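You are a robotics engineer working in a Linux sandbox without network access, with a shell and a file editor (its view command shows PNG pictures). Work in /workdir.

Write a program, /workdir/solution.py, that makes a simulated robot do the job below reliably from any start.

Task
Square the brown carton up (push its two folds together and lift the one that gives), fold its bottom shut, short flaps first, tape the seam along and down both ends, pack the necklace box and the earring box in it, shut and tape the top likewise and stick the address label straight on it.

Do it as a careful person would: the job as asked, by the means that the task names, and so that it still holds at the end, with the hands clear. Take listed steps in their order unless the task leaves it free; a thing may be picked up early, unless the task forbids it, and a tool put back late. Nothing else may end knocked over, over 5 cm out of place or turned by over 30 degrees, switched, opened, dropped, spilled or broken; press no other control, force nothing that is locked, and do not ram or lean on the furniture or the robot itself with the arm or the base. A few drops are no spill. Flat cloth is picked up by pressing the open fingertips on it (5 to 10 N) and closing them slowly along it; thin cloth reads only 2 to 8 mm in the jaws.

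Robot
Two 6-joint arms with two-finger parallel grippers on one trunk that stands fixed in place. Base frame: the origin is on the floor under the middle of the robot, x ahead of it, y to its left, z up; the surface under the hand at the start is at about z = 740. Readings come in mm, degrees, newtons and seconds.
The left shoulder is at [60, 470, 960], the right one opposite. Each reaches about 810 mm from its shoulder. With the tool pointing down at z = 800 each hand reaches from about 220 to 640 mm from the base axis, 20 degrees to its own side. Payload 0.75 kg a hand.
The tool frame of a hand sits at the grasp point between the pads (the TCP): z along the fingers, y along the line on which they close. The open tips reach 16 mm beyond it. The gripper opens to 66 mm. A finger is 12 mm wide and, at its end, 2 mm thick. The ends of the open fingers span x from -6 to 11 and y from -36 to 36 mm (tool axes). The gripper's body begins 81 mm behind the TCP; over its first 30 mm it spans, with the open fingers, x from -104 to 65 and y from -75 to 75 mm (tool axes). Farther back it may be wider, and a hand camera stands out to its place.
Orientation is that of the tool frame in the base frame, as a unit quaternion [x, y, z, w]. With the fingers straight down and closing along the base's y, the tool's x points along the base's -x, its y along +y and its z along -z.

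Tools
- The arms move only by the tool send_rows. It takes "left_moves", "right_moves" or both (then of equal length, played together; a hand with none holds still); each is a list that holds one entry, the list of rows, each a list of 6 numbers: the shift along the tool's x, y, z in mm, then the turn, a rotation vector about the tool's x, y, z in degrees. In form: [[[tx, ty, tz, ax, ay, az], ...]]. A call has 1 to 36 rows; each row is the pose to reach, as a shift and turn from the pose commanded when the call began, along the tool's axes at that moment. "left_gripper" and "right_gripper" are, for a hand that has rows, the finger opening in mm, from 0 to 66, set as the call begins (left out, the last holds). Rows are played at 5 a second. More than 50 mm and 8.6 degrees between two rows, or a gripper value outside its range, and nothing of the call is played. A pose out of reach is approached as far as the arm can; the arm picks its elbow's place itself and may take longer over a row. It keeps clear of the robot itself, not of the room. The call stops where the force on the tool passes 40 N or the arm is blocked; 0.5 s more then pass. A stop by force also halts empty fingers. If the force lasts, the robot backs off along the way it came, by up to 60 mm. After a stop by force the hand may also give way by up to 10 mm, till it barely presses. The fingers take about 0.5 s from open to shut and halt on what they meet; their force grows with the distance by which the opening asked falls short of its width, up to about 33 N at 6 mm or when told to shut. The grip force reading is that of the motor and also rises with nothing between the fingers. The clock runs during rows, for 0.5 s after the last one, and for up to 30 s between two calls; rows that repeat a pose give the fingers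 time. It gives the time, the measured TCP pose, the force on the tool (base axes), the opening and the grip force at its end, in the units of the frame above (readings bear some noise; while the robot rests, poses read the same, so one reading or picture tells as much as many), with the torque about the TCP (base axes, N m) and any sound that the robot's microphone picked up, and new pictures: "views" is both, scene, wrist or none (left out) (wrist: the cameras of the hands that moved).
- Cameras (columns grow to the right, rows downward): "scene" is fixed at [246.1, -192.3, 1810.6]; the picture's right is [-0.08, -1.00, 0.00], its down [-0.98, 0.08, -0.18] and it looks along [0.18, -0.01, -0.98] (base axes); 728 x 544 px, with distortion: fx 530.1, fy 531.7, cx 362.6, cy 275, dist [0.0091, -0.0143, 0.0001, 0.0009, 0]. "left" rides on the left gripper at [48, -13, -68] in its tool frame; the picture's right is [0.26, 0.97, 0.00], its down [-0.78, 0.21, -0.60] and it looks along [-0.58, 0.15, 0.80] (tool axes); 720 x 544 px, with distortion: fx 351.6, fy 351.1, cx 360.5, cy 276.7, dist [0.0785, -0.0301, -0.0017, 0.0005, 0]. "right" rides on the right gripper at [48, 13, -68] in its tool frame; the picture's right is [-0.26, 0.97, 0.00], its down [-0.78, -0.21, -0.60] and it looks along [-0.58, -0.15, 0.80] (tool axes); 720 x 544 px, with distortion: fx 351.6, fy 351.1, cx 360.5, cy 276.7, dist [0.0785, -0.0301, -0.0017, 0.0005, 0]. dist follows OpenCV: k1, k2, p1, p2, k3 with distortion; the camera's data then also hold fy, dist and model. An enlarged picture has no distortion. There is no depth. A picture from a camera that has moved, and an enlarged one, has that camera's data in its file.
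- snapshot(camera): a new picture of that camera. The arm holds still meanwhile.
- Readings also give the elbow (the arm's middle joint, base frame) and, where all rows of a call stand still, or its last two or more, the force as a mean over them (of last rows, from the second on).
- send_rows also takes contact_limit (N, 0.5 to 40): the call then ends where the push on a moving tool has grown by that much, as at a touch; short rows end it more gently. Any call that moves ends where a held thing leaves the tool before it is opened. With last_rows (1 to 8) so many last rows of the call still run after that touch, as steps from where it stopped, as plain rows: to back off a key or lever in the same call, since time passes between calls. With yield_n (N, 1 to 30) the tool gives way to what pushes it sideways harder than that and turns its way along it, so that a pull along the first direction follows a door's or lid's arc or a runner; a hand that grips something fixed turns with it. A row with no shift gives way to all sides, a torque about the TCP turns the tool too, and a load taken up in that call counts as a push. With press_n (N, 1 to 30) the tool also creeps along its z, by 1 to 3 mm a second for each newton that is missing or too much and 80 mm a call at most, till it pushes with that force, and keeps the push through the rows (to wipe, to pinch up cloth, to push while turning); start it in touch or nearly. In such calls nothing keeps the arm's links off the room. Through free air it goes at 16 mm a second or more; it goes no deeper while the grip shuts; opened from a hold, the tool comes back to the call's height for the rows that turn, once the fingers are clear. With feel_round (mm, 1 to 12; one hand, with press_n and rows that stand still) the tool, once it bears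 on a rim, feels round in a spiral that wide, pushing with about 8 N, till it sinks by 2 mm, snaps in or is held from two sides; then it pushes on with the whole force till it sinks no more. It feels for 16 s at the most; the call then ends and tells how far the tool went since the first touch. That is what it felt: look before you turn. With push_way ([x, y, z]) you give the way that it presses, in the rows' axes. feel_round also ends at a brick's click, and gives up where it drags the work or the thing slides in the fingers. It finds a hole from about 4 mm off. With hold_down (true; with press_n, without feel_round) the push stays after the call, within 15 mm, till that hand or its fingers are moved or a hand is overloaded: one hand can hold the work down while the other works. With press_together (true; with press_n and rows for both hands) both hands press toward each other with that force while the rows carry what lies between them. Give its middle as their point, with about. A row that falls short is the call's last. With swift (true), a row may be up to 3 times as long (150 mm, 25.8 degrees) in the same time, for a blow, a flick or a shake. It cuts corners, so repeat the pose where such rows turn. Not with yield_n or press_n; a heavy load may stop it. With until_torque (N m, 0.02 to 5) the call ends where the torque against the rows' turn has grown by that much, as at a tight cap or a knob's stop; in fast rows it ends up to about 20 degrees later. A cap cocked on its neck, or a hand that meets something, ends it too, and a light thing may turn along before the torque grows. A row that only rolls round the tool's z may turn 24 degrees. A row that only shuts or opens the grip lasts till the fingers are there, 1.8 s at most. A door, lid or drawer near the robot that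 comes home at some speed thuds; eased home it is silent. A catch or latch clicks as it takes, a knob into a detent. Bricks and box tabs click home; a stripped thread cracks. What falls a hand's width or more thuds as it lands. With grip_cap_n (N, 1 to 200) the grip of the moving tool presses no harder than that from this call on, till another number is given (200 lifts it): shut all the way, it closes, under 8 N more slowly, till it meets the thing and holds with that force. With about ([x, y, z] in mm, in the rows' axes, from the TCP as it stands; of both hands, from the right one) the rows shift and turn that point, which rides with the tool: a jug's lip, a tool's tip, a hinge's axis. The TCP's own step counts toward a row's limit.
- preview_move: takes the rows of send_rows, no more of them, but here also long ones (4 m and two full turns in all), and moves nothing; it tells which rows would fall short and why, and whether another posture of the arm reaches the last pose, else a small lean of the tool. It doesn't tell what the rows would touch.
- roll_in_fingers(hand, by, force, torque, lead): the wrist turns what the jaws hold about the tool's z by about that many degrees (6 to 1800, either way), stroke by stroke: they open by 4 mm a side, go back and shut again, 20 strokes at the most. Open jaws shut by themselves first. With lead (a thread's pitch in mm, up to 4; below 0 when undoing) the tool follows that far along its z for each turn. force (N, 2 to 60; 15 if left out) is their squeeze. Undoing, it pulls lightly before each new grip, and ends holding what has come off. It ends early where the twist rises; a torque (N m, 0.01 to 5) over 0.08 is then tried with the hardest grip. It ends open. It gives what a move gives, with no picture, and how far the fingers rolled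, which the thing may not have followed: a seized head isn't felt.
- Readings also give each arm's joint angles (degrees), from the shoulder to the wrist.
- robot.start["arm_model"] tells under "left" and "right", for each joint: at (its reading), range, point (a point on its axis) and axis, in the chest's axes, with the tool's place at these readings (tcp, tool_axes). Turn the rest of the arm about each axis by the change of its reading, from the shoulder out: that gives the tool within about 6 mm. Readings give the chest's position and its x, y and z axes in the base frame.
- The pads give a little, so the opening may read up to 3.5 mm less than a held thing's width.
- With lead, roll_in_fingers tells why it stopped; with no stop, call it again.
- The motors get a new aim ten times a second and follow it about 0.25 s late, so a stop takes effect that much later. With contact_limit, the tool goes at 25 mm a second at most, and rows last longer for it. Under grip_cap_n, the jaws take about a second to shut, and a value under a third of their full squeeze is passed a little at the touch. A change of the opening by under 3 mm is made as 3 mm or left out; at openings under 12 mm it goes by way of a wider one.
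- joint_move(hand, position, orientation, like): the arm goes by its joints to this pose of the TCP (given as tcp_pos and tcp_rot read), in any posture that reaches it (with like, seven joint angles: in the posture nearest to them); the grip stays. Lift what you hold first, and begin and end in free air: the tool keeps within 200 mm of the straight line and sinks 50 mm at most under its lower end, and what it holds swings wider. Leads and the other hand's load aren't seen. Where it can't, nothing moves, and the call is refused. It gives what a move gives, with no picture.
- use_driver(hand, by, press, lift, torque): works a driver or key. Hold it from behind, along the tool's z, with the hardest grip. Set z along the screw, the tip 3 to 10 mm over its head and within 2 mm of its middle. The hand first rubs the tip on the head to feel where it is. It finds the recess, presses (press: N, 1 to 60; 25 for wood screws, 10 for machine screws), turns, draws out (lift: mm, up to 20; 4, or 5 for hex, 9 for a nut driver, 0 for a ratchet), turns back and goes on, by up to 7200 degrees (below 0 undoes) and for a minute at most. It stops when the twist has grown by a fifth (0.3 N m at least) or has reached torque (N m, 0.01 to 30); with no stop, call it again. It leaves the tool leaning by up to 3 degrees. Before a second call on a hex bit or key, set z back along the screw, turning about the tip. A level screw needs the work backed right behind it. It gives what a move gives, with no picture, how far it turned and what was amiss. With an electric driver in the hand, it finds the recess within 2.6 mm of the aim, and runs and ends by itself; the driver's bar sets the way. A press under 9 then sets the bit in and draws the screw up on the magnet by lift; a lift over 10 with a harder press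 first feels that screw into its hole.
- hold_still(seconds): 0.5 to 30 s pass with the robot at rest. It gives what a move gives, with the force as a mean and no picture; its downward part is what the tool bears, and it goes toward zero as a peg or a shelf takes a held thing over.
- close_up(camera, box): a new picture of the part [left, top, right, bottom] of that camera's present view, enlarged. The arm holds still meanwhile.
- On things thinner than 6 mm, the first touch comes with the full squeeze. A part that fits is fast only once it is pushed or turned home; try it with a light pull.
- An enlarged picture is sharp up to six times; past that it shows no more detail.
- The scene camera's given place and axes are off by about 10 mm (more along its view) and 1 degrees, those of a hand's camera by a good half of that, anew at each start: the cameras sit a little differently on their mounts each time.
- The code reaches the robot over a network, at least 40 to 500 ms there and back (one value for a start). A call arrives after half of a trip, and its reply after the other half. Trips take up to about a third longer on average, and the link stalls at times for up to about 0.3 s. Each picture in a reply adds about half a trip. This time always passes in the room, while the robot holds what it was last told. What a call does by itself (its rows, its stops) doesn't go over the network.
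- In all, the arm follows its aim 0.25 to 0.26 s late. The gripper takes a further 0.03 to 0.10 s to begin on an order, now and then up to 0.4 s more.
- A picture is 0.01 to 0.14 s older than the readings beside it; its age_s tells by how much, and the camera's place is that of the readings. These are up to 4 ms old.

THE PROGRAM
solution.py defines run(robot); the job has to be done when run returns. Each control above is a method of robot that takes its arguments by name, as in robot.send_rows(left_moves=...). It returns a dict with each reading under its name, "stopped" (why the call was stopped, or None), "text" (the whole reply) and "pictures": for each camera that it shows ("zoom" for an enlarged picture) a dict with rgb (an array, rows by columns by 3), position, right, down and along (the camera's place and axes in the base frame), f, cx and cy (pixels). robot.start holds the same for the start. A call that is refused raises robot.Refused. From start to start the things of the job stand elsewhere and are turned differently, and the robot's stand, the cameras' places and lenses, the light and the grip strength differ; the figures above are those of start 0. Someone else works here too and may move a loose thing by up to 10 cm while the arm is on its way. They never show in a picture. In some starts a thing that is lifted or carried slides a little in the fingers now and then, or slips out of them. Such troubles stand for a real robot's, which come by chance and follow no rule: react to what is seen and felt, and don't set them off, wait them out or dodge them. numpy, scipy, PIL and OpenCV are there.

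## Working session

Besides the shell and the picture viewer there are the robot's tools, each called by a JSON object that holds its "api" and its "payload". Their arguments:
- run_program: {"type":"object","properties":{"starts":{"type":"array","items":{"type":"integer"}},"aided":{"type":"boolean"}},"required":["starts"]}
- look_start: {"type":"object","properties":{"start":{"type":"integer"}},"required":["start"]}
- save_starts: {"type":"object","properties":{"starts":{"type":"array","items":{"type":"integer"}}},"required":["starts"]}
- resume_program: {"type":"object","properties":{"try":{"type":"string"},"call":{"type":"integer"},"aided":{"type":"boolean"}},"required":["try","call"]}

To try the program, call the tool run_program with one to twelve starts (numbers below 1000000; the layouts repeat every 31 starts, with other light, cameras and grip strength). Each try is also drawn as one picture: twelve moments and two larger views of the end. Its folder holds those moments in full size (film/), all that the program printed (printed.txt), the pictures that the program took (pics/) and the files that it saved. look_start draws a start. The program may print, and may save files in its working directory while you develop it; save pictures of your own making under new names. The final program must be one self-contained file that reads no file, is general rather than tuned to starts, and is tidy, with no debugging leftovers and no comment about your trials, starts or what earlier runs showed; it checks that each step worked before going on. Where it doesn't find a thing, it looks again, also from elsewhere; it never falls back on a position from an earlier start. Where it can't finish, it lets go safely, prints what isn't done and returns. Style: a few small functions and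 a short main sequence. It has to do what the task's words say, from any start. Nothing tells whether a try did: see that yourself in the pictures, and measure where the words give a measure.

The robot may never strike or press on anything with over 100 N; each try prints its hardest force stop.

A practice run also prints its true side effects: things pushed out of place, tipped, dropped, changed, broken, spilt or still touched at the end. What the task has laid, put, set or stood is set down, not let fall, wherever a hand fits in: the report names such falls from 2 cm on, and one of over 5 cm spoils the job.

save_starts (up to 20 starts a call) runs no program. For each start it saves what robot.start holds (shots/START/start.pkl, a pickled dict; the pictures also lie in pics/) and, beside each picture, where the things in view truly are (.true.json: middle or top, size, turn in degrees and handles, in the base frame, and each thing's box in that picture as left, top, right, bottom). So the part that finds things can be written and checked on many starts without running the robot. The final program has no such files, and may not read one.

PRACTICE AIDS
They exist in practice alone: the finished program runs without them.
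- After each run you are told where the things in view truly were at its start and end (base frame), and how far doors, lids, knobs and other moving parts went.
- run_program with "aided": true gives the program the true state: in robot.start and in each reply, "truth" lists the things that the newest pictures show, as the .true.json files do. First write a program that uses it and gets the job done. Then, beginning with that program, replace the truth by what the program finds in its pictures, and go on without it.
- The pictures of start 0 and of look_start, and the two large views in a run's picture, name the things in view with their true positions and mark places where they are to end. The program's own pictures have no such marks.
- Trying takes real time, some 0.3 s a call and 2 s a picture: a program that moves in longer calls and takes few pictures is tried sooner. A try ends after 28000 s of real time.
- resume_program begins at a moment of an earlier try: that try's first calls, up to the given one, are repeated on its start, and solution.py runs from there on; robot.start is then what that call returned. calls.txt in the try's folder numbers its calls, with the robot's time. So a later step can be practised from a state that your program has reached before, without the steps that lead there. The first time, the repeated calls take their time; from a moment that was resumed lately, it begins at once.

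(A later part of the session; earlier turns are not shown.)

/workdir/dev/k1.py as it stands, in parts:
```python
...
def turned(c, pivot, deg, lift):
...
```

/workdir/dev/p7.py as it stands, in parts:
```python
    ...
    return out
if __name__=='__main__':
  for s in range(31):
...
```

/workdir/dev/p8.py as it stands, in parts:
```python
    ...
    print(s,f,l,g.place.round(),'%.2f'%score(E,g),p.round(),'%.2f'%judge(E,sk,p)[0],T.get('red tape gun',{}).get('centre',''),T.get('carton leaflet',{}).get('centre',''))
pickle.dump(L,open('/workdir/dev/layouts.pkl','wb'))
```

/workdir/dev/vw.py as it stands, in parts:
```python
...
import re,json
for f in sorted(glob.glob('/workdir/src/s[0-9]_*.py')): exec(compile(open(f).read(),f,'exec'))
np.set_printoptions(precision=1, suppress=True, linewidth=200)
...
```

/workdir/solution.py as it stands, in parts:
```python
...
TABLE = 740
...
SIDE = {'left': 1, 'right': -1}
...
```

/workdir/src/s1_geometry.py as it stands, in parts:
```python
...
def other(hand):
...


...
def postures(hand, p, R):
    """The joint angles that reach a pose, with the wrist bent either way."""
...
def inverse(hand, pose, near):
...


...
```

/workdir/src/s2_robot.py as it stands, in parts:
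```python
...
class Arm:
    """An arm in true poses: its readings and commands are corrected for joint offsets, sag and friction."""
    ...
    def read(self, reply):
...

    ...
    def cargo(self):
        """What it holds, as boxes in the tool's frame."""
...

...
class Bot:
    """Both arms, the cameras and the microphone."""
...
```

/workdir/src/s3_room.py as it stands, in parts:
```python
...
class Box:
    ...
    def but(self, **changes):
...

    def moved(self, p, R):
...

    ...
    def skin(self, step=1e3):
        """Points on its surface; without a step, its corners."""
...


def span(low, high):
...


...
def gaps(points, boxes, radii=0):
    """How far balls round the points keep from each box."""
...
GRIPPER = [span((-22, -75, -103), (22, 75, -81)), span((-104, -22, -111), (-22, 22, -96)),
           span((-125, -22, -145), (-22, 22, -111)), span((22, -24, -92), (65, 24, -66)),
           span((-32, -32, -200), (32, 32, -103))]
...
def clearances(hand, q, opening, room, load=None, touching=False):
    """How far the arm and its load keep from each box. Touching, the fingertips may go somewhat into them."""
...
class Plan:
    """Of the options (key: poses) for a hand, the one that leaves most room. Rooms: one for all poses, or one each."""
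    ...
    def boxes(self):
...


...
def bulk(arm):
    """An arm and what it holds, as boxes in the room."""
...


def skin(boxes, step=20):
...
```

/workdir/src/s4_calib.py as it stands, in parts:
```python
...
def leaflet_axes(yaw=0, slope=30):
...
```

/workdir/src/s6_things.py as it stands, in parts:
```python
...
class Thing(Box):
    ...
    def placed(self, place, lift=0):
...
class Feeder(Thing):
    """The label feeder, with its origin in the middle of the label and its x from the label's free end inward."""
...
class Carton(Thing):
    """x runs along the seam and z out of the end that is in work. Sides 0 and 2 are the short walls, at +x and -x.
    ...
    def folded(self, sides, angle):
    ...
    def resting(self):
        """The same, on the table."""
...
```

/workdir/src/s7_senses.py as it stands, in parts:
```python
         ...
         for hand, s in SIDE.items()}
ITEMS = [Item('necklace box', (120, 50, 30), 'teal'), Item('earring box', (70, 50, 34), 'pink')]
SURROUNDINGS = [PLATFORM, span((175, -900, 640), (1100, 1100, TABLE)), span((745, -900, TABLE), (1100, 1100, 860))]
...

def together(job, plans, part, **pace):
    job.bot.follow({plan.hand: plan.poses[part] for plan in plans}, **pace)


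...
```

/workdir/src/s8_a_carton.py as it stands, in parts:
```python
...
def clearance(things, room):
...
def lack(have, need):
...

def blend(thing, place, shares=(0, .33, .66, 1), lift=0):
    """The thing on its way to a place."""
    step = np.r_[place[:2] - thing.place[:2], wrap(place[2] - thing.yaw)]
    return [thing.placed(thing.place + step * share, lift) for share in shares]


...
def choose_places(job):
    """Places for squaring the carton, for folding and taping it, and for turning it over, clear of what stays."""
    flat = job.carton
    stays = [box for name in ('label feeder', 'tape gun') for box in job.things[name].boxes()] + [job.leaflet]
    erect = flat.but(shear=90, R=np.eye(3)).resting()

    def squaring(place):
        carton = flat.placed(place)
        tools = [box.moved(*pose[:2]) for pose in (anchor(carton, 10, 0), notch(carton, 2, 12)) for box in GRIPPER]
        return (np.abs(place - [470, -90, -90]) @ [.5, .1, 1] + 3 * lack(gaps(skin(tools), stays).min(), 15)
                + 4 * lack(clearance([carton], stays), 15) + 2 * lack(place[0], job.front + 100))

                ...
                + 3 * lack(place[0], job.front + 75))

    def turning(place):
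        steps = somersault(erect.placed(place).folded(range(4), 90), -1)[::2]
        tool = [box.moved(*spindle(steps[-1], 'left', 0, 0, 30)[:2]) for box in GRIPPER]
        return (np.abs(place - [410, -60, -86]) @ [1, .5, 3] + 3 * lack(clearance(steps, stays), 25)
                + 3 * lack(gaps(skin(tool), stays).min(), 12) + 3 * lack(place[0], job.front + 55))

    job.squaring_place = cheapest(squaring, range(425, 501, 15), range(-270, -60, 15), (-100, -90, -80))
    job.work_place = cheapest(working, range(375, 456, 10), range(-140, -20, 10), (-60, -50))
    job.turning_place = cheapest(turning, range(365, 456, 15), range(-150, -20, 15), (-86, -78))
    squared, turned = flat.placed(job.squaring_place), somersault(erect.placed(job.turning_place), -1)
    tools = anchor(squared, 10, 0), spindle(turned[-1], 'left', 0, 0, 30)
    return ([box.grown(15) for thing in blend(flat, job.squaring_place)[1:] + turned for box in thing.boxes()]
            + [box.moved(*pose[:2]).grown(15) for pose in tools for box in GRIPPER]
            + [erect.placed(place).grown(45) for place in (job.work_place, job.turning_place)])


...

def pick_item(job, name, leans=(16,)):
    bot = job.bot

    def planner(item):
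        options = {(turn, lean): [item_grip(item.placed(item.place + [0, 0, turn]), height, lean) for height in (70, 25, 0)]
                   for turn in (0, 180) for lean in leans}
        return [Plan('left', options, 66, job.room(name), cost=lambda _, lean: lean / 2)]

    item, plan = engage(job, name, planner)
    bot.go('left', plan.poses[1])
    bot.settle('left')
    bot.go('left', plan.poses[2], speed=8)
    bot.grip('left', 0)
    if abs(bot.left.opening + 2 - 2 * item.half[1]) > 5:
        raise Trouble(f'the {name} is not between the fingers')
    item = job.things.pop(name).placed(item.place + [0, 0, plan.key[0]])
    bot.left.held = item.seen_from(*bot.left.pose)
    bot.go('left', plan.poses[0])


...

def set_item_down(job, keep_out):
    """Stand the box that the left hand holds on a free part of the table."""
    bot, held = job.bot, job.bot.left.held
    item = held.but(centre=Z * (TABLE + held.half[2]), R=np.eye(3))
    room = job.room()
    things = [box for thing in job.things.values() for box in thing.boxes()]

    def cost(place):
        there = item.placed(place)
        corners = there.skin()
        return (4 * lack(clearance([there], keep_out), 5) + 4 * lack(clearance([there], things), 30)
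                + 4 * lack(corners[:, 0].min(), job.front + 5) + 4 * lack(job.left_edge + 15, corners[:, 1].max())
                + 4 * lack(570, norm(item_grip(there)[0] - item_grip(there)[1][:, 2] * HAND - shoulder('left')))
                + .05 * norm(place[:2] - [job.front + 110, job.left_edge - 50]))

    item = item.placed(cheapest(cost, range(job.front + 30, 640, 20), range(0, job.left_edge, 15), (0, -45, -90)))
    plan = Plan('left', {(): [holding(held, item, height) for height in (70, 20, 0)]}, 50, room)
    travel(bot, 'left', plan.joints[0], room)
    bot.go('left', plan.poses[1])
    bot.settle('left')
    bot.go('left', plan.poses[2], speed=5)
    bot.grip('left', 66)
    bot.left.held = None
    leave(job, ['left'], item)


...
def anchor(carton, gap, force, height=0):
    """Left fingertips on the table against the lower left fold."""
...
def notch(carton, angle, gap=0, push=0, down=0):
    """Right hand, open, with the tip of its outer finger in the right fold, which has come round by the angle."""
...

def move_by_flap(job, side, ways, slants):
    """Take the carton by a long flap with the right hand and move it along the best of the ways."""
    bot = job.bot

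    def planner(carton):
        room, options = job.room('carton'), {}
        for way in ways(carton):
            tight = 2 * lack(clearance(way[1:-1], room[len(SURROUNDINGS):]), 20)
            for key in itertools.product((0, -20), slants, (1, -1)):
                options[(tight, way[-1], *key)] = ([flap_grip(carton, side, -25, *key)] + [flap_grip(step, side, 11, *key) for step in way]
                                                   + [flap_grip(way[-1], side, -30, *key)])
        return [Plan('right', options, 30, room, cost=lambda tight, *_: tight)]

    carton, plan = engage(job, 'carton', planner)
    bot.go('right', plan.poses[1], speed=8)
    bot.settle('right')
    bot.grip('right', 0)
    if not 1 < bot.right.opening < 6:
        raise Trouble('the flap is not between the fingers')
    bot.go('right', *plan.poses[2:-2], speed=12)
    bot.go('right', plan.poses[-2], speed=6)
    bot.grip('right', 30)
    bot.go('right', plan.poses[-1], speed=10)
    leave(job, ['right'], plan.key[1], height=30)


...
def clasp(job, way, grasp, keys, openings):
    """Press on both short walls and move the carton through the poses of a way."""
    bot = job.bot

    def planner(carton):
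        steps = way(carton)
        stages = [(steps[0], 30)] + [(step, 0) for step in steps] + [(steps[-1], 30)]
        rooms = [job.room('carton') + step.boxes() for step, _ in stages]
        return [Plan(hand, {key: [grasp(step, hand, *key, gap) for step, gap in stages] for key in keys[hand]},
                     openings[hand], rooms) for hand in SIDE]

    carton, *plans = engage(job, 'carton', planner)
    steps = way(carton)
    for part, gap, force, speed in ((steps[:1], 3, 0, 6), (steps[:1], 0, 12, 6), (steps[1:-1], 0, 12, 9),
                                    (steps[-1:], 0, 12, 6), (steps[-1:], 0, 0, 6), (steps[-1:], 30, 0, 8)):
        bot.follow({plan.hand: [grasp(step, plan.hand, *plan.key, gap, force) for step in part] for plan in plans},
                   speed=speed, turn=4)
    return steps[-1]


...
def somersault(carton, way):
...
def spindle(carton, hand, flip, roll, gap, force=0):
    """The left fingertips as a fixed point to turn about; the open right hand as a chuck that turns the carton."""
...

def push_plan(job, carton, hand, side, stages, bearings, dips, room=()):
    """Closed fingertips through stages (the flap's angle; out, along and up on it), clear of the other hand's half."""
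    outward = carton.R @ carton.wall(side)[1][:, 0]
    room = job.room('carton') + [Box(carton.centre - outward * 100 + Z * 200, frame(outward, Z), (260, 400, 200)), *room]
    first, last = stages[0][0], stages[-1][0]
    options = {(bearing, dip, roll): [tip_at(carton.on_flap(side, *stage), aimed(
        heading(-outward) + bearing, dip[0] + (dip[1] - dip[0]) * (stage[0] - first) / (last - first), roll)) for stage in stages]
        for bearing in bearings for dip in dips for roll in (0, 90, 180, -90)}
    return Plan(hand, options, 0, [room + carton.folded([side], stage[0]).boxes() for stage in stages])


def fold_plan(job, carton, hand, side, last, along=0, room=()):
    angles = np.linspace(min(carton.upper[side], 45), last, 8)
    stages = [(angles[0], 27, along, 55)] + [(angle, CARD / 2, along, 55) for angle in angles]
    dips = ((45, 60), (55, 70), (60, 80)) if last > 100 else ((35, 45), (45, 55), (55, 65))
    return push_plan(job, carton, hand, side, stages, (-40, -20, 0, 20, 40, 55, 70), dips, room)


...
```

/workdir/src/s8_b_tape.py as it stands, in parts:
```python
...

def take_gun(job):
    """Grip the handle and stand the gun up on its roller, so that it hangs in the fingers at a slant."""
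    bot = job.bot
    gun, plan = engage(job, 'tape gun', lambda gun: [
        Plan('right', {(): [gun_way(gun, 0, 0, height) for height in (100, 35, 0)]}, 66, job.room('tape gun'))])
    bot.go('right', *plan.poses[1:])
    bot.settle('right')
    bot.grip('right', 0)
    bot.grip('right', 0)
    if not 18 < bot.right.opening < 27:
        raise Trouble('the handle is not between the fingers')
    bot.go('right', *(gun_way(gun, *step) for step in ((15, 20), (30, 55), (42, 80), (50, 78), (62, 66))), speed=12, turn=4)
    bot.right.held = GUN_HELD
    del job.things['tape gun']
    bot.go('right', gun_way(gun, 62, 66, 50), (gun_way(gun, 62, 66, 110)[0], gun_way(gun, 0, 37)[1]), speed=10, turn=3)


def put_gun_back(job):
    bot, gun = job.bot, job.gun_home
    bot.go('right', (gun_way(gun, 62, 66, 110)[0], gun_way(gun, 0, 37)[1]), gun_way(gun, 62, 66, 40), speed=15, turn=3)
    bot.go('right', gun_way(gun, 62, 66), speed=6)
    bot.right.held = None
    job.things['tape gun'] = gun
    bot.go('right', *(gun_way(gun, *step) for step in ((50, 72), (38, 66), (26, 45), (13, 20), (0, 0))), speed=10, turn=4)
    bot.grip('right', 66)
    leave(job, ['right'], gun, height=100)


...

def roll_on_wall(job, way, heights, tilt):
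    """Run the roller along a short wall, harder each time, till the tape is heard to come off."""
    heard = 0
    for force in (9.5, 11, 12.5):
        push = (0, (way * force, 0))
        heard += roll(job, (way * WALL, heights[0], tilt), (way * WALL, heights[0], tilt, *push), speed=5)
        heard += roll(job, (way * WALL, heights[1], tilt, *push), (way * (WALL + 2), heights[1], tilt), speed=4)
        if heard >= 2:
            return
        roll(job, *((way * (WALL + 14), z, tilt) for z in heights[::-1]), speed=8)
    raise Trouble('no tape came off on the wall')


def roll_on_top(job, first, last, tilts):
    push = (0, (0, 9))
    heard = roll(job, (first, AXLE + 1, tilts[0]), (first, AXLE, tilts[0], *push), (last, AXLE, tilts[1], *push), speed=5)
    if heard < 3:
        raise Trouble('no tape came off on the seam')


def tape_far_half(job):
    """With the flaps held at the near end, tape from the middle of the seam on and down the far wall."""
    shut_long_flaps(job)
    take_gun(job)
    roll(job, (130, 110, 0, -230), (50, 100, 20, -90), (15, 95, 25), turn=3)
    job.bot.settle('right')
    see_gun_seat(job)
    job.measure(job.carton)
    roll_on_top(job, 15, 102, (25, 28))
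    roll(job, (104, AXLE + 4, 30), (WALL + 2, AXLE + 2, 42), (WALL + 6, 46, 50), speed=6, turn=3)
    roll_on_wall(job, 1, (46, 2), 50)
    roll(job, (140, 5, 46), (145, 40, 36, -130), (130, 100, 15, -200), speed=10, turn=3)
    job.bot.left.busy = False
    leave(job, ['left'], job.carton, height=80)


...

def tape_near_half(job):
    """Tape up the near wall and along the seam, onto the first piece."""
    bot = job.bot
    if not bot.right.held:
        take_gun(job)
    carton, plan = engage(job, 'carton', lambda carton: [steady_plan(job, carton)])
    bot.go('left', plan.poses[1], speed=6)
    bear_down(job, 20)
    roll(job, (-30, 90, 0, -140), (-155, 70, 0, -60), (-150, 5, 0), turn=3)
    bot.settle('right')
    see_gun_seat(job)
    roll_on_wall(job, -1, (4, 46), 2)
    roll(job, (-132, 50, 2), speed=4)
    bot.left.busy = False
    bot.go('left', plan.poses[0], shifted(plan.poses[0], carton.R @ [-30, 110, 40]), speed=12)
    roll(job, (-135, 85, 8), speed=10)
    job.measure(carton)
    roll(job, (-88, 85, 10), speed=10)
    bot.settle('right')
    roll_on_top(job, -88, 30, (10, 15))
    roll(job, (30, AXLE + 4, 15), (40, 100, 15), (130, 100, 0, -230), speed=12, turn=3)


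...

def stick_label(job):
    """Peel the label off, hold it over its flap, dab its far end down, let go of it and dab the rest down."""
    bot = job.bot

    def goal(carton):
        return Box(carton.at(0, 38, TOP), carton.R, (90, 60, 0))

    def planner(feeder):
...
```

```bash
cd /workdir; cat > dev/dry.py <<'E'
import sys,glob,pickle,time,traceback
for f in sorted(glob.glob('/workdir/src/s[0-9]_*.py')): exec(compile(open(f).read(),f,'exec'))
np.set_printoptions(precision=0, suppress=True, linewidth=200)
L=pickle.load(open('/workdir/dev/layouts.pkl','rb'))
EDGE={0:(250,250),1:(250,300),2:(250,300),3:(250,250),4:(250,300),5:(250,300),6:(250,300),7:(200,350),8:(250,300),9:(300,250),10:(300,350),11:(350,350),12:(300,300),13:(300,250),14:(250,300),15:(200,350),16:(300,350),17:(250,300),18:(250,300),19:(300,300),20:(300,250),21:(300,200),22:(250,400),23:(300,250),24:(250,350),25:(250,350),26:(300,250),27:(250,400),28:(250,300),29:(300,400),30:(250,300)}
GUNS={1:(435,-432,17),8:(486,-464,2),23:(569,-560,5),7:(424,-465,16),28:(457,-449,7),17:(483,-457,9),2:(480,-460,5),4:(480,-460,5),5:(470,-460,5),9:(530,-520,5),30:(480,-460,5),15:(440,-450,10),3:(470,-500,10)}
class Fake:
    Refused=OSError
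    def __init__(s,n): s.start=pickle.load(open(f'/workdir/shots/{n}/start.pkl','rb'))
def play(self,commands,grips=None):
    for h,c in commands.items(): a=self.arms[h]; a.q=a.goal; a.command=c[-1]; J.rows+=len(c)/len(commands)
    for h,o in (grips or {}).items():
        fn=sys._getframe(2).f_code.co_name; self.arms[h].opening=o if o else {'pick_item':48,'take_gun':22,'move_by_flap':3}.get(fn,0)
    J.calls+=1
    if 'roll' in (sys._getframe(3).f_code.co_name,): self.sounds+=['rip']*3
Bot.play=play
def jump(self,hand,q=None): a=self.arms[hand]; a.goal=a.q=a.q if q is None else q; a.command=a.aim
Bot.jump=jump; Bot.wait=lambda s,t:None
_order=Arm.order
def order(self,q,load=np.zeros(6)):
    r=_order(self,q,load); J.k+=1
    if J.k%2==0 and J.things:
        fs=[]; f=sys._getframe(1)
        while f: fs.append(f.f_code.co_name); f=f.f_back
        fn=next((n for n in fs if n not in ('order','follow','go','<dictcomp>','<listcomp>','together','roll','dab','swing','settle')),'?')
        if fn!='travel':
            ld=skin(self.cargo()) if self.held else None
            groups={n:t.boxes() for n,t in J.things.items()}; groups['fixed']=J.fixed; groups['mate']=bulk(J.bot.arms[other(self.hand)])
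            for n,b in groups.items():
                if n=='carton' and (fn not in ('tape_far_half','tape_near_half','roll_on_wall','roll_on_top','take_gun','put_gun_back','stick_label','rise','pick_item','set_item_down')): continue
                if n=='mate' and len(sys._getframe(1).f_locals.get('steps') or sys._getframe(2).f_locals.get('steps') or [])>1: continue
                if n in ('necklace box','earring box') and fn=='pick_item' or n=='tape gun' and fn in ('take_gun','put_gun_back','rise'): continue
                c=clearances(self.hand,q,self.opening,b,None if n=='carton' and 'roll' in fs or n=='fixed' and fn in('put_gun_back','take_gun','set_item_down','pick_item') else ld,True).min()
                k=(fn,self.hand[0],n[:6]); J.hits[k]=min(J.hits.get(k,99),c)
    return r
Arm.order=order
def measure(self,*g): self.things[g[0].name]=g[0]; self.looks+=1; return g[0]
Job.measure=measure
def see_gun_seat(job): pass
def get_ready(job):
    l=L[job.n]
    for h in SIDE: job.bot.jump(h,WATCH[h])
    job.front,job.left_edge=EDGE[job.n][0]-5,EDGE[job.n][1]
    lf=l['leaflet']; job.leaflet=Box((lf[0]+20,lf[1],873),leaflet_axes(lf[2]),(500,305,10)); job.fixed+=[job.leaflet,span((175,job.left_edge+50,TABLE),(1100,1100,830))]
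    job.gun_home=Gun().placed(GUNS.get(job.n,l['gun']))
    for t in (Feeder().placed(l['feeder']),job.gun_home,ITEMS[0].placed(l['necklace']),ITEMS[1].placed(l['earring']),Carton().resting().placed(l['carton'])): job.things[t.name]=t
STEPS[0]=('look',get_ready)
_init=Plan.__init__
def init(self,*a,**k):
    _init(self,*a,**k); f=sys._getframe(1)
    while f.f_code.co_name in ('planner','<lambda>','engage','push_plan','fold_plan','<listcomp>'): f=f.f_back
    J.plans.append((f.f_code.co_name,self.hand[0],round(self.score),tuple(x for x in self.key if not isinstance(x,Box))))
Plan.__init__=init
def dry(n,verbose=False):
    global J
    J=Job(Fake(n)); J.n=n; J.k=J.rows=J.calls=J.looks=0; J.hits={}; J.plans=[]; t0=time.time(); out=''
    for what,step in STEPS:
        try: step(J)
        except Trouble as e:
            tb=[f.name for f in traceback.extract_tb(e.__traceback__)][1:]; out=f'FAIL {what}: {e} {tb[-5:]}'; break
    print(n,'sq',J.squaring_place,'w',J.work_place,'t',J.turning_place,'staged',sum(p[0]=='set_item_down' for p in J.plans),f'{time.time()-t0:.0f}s',out)
    low={}
    for p in J.plans:
        if p[2]<0: low[p[:2]]=min(low.get(p[:2],0),p[2])
    print('     low',{f'{k[0]}.{k[1]}':v for k,v in low.items()},'hits',{'.'.join(k):round(v) for k,v in J.hits.items() if v<4})
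    if verbose:
        print('calls',J.calls,'rows',J.rows,'looks',J.looks)
        for p in J.plans: print('   ',p)
    sys.stdout.flush()
if __name__=='__main__':
    a=sys.argv[1:]; v='-v' in a; ns=[int(x) for x in a if x!='-v'] or range(31)
    if len(ns)>2:
        import multiprocessing as mp
        with mp.Pool(2) as p: p.map(dry,ns,1)
    else:
        for n in ns: dry(n,v)
E
OMP_NUM_THREADS=1 python3 dev/dry.py -v 7 2>&1 | tail -70
```

```text
7 sq [ 470. -165.  -90.] w [415. -50. -50.] t [ 410. -105.  -86.] staged 1 46s FAIL turn the carton over: the right hand has no room to work ['clasp', 'engage', 'planner', 'init', '__init__']
     low {'set_item_down.l': -1, 'square_up.r': -15, 'fold_short_flaps.l': -1, 'fold_short_flaps.r': -4, 'crimp.r': -1} hits {'rise.l.carton': 0, 'rise.l.fixed': 4, 'rise.r.carton': -2, 'square_up.l.label ': -3, 'square_up.r.tape g': -8}
calls 131 rows 1572.0 looks 27
    ('pick_item', 'l', 20, (0, 16))
    ('set_item_down', 'l', -1, ())
    ('drag_flat', 'l', 14, (-150, 30, 75, 90))
    ('drag_flat', 'r', 24, (110, 30, 90, -90))
    ('square_up', 'l', 13, ())
    ('square_up', 'r', -15, ())
    ('move_by_flap', 'r', 2, (0, 0, 0, -1))
    ('move_by_flap', 'r', 26, (0, -20, 0, 1))
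    ('fold_short_flaps', 'l', -1, (0, (55, 70), -90))
    ('fold_short_flaps', 'r', -4, (-20, (55, 70), 180))
    ('crimp', 'r', 14, (20, 10, -1))
    ('crimp', 'r', -1, (-20, 20, 1))
    ('shut_long_flaps', 'l', 12, (40, (35, 45), 180))
    ('seam_plan', 'l', 11, (-30, 38, 180))
    ('shut_long_flaps', 'r', 11, (-20, (35, 45), 90))
    ('seam_plan', 'l', 11, (-30, 38, 180))
    ('take_gun', 'r', 29, ())
    ('steady_plan', 'l', 3, (0, 25, -50, 55, -90))
    ('clasp', 'l', 12, (-75, 35, 180))
    ('clasp', 'r', 13, (110, 35, 180))
    ('clasp', 'l', 9, (1, 0))
```

```bash
cd /workdir; cat > dev/t1.py <<'E'
__name__='x'; exec(open('/workdir/dev/dry.py').read())
J=Job(Fake(7)); J.n=7; J.k=J.rows=J.calls=J.looks=0; J.hits={}; J.plans=[]; get_ready(J)
flat=J.carton
for place in ((415,-135,-89),(470,-135,-90),(470,-165,-90),(440,-135,-90)):
    c=flat.placed(place)
    for pose in (anchor(c,10,0),notch(c,2,12),notch(c,2,0)):
        print(place,[[round(gaps(b.moved(*pose[:2]).skin(10),J.things[n].boxes()).min()) for b in GRIPPER] for n in ('label feeder','tape gun')])
e=flat.but(shear=90,R=np.eye(3)).resting().placed((410,-60,-86)).folded(range(4),90)
for way in (1,-1):
  for flip in (1,-1):
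    ps=[spindle(s,'right',flip,0,0) for s in somersault(e,way)]
    for q in postures('right',*ps[0][:2]):
        row=[]
        for p in ps: q=inverse('right',p,q); row.append(q[3:].round())
        print(way,flip,*row[::2])
E
python3 dev/t1.py
```

```text
(415, -135, -89) [[54, 102, 101, 39, 46], [461, 516, 526, 478, 503]]
(415, -135, -89) [[427, 458, 464, 475, 470], [18, 57, 69, 64, 61]]
(415, -135, -89) [[416, 446, 453, 464, 458], [19, 61, 72, 75, 66]]
(470, -135, -90) [[-4, 48, 45, 8, 7], [452, 504, 515, 474, 496]]
(470, -135, -90) [[413, 456, 465, 457, 458], [18, 57, 69, 52, 58]]
(470, -135, -90) [[402, 444, 453, 446, 447], [18, 61, 71, 62, 60]]
(470, -165, -90) [[18, 70, 60, 33, 27], [423, 474, 485, 444, 467]]
(470, -165, -90) [[442, 486, 495, 486, 488], [18, 56, 69, 32, 57]]
(470, -165, -90) [[431, 474, 483, 474, 476], [18, 56, 69, 39, 57]]
(440, -135, -90) [[23, 74, 72, 24, 20], [456, 510, 520, 475, 499]]
(440, -135, -90) [[421, 458, 465, 466, 464], [18, 57, 69, 59, 59]]
(440, -135, -90) [[409, 446, 453, 455, 453], [18, 61, 71, 70, 63]]
1 1 [91. 72. 32.] [95. 72. 13.] [ 98.  84. -40.] [ 96.  86. -78.] [  93.   81. -129.] [  95.   77. -156.]
1 1 [ -89.  -72. -148.] [ -85.  -72. -167.] [-82. -84. 140.] [-84. -86. 102.] [-87. -81.  51.] [-85. -77.  24.]
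1 -1 [  90.   72. -147.] [  95.   72. -166.] [ 99.  84. 140.] [ 96.  86. 100.] [93. 82. 49.] [95. 77. 24.]
1 -1 [-90. -72.  33.] [-85. -72.  14.] [-81. -84. -40.] [-84. -86. -80.] [ -87.  -82. -131.] [ -85.  -77. -156.]
-1 1 [91. 72. 32.] [87. 78. 57.] [97. 86. 97.] [100.  85. 135.] [  98.   79. -174.] [  95.   77. -156.]
-1 1 [ -89.  -72. -148.] [ -93.  -78. -123.] [-83. -86. -83.] [-80. -85. -45.] [-82. -79.   6.] [-85. -77.  24.]
-1 -1 [  90.   72. -147.] [  87.   78. -122.] [ 97.  86. -81.] [100.  85. -44.] [98. 80.  5.] [95. 77. 24.]
-1 -1 [-90. -72.  33.] [-93. -78.  58.] [-83. -86.  99.] [-80. -85. 136.] [ -82.  -80. -175.] [ -85.  -77. -156.]
```

```bash
cd /workdir; python3 - <<'E'
def sub(f,a,b):
    s=open(f).read(); assert a in s,(f,a); open(f,'w').write(s.replace(a,b,1))
f='/workdir/src/s8_a_carton.py'
sub(f,'''def blend(''','''def elbow_room(hand, pose, opening, room):
    """How far a hand in the pose keeps from the room, less what it lacks in reach."""
    ways = postures(hand, *pose[:2])
    return clearances(hand, ways[0], opening, room).min() - lack(ways[0][2], 30) if ways else -99


def blend(''')
sub(f,'''        tools = [box.moved(*pose[:2]) for pose in (anchor(carton, 10, 0), notch(carton, 2, 12)) for box in GRIPPER]
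        return (np.abs(place - [470, -90, -90]) @ [.5, .1, 1] + 3 * lack(gaps(skin(tools), stays).min(), 15)
                + 4''','''        hands = elbow_room('left', anchor(carton, 10, 0), 0, stays), elbow_room('right', notch(carton, 2, 12), 66, stays)
        return (np.abs(place - [470, -130, -90]) @ [.5, .1, 1] + 3 * lack(min(hands), 12)
                + 4''')
sub(f,'''        steps = somersault(erect.placed(place).folded(range(4), 90), -1)[::2]
        tool = [box.moved(*spindle(steps[-1], 'left', 0, 0, 30)[:2]) for box in GRIPPER]
        return (np.abs(place - [410, -60, -86]) @ [1, .5, 3] + 3 * lack(clearance(steps, stays), 25)
                + 3 * lack(gaps(skin(tool), stays).min(), 12) + 3 * lack(place[0], job.front + 55))
''','''        steps = [step.placed(place) for step in turns[::2]]
        hands = [elbow_room(hand, spindle(step, hand, 1, 0, 20), 66 * (hand == 'right'), stays) for hand in SIDE for step in steps[::5]]
        return (np.abs(place - [410, -60, -86]) @ [1, .5, 3] + 3 * lack(clearance(steps, stays), 25)
                + 3 * lack(min(hands), 10) + 3 * lack(place[0], job.front + 55))
''')
sub(f,'''R=np.eye(3)).resting()

    def squaring''','''R=np.eye(3)).resting()
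    turns = somersault(erect.folded(range(4), 90), -1)

    def squaring''')
sub(f,'''    squared, turned = flat.placed(job.squaring_place), somersault(erect.placed(job.turning_place), -1)
    tools = anchor(squared, 10, 0), spindle(turned[-1], 'left', 0, 0, 30)
''','''    turned = [step.placed(job.turning_place) for step in turns]
    tools = anchor(flat.placed(job.squaring_place), 10, 0), spindle(turned[-1], 'left', 1, 0, 20)
''')
sub(f,"stages = [(steps[0], 30)] + [(step, 0) for step in steps] + [(steps[-1], 30)]","stages = [(steps[0], 20)] + [(step, 0) for step in steps] + [(steps[-1], 20)]")
sub(f,"(steps[-1:], 30, 0, 8))","(steps[-1:], 20, 0, 8))")
sub(f,"range(-270, -60, 15), (-100, -90, -80))","range(-270, -60, 10), (-100, -90, -80))")
E
OMP_NUM_THREADS=1 timeout 570 python3 dev/dry.py -v 7 2>&1 | tail -70 | cut -c1-260
```

```text
7 sq [ 470. -110.  -80.] w [415. -50. -50.] t [410. -60. -78.] staged 1 88s 
     low {'set_item_down.l': -1, 'fold_short_flaps.l': -1, 'fold_short_flaps.r': -4, 'crimp.r': -1, 'clasp.r': -7, 'pick_item.l': -5, 'pack_item.l': -5, 'stick_label.l': -8} hits {'pick_item.l.fixed': 4, 'rise.l.carton': -2, 'rise.l.fixed': 4, 'rise.r.carton':
calls 275 rows 3357.0 looks 55
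    ('pick_item', 'l', 20, (0, 16))
    ('set_item_down', 'l', -1, ())
    ('drag_flat', 'l', 20, (-150, 30, 90, 90))
    ('drag_flat', 'r', 23, (110, 30, 90, 90))
    ('square_up', 'l', 9, ())
    ('square_up', 'r', 9, ())
    ('move_by_flap', 'r', 1, (0, 0, 0, -1))
    ('move_by_flap', 'r', 26, (0, -20, 0, 1))
    ('fold_short_flaps', 'l', -1, (0, (55, 70), -90))
    ('fold_short_flaps', 'r', -4, (-20, (55, 70), 180))
    ('crimp', 'r', 14, (20, 10, -1))
    ('crimp', 'r', -1, (-20, 20, 1))
    ('shut_long_flaps', 'l', 12, (40, (35, 45), 180))
    ('seam_plan', 'l', 11, (-30, 38, 180))
    ('shut_long_flaps', 'r', 11, (-20, (35, 45), 90))
    ('seam_plan', 'l', 11, (-30, 38, 180))
    ('take_gun', 'r', 29, ())
    ('steady_plan', 'l', 3, (0, 25, -50, 55, -90))
    ('clasp', 'l', 13, (-75, 35, 180))
    ('clasp', 'r', 14, (110, 35, 180))
    ('clasp', 'l', 13, (1, 0))
    ('clasp', 'r', -7, (1, 0))
    ('move_by_flap', 'r', 28, (0, 0, 0, 1))
    ('spread_long_flaps', 'l', 9, (60, (55, 55), -90))
    ('spread_long_flaps', 'r', 13, (0, (65, 65), 90))
    ('pick_item', 'l', -5, (180, 16))
    ('pack_item', 'l', -5, ())
    ('pick_item', 'l', 21, (180, 16))
    ('pack_item', 'l', -3, ())
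    ('fold_short_flaps', 'l', 6, (20, (55, 70), -90))
    ('fold_short_flaps', 'r', 10, (0, (55, 70), 180))
    ('crimp', 'r', 18, (20, 10, -1))
    ('crimp', 'r', 17, (-20, 10, 1))
    ('shut_long_flaps', 'l', 11, (40, (35, 45), 180))
    ('seam_plan', 'l', 11, (-30, 38, 180))
    ('shut_long_flaps', 'r', 9, (-20, (35, 45), 90))
    ('seam_plan', 'l', 11, (-30, 38, 180))
    ('take_gun', 'r', 29, ())
    ('steady_plan', 'l', 3, (0, 25, -50, 55, -90))
    ('stick_label', 'l', -8, (-15, 90))
    ('stick_label', 'l', 6, ())
    ('stick_label', 'r', 20, (60, 80, 90))
```

```bash
cd /workdir; ls src dev; wc -l src/*; cat mks
```

```text
dev:
cal1.py
cal2.py
cal3.py
caldata.pkl
calib.py
col.py
colstat.py
dry.py
e1.py
e10.py
e11.py
e12.py
e13.py
e14.py
e15.py
e16.py
e17.py
e18.py
e19.py
e2.py
e20.py
e21.py
e22.py
e23.py
e24.py
e25.py
e26.py
e27.py
e28.py
e29.py
e3.py
e30.py
e31.py
e32.py
e33.py
e34.py
e35.py
e36.py
e37.py
e38.py
e39.py
e4.py
e40.py
e41.py
e42.py
e43.py
e44.py
e45.py
e46.py
e47.py
e48.py
e49.py
e5.py
e50.py
e51.py
e52.py
e53.py
e6.py
e7.py
e8.py
e9.py
id.py
id2.py
k1.py
k2.py
k3.py
k4.py
k5.py
k6.py
k7.py
lay.py
layouts.pkl
leaf.png
lib0.py
lib1.py
p1.py
p2.py
p3.py
p4.py
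p5.py
p6.py
p7.py
p8.py
t1.py
t_cal.py
tools.py
vis0.py
vw.py

src:
dv_hooks.py
dv_survey.py
s1_geometry.py
s2_robot.py
s3_room.py
s4_calib.py
s5_vision.py
s6_things.py
s7_senses.py
s8_a_carton.py
s8_b_tape.py
s9_main.py
   28 src/dv_hooks.py
   20 src/dv_survey.py
  193 src/s1_geometry.py
  198 src/s2_robot.py
  202 src/s3_room.py
  132 src/s4_calib.py
  202 src/s5_vision.py
  158 src/s6_things.py
  147 src/s7_senses.py
  432 src/s8_a_carton.py
  200 src/s8_b_tape.py
   67 src/s9_main.py
 1979 total
#!/bin/sh
cd /workdir; cat src/s[0-9]_*.py $(for f in "$@"; do echo src/dv_$f.py; done) > solution.py; python3 -m py_compile solution.py
```

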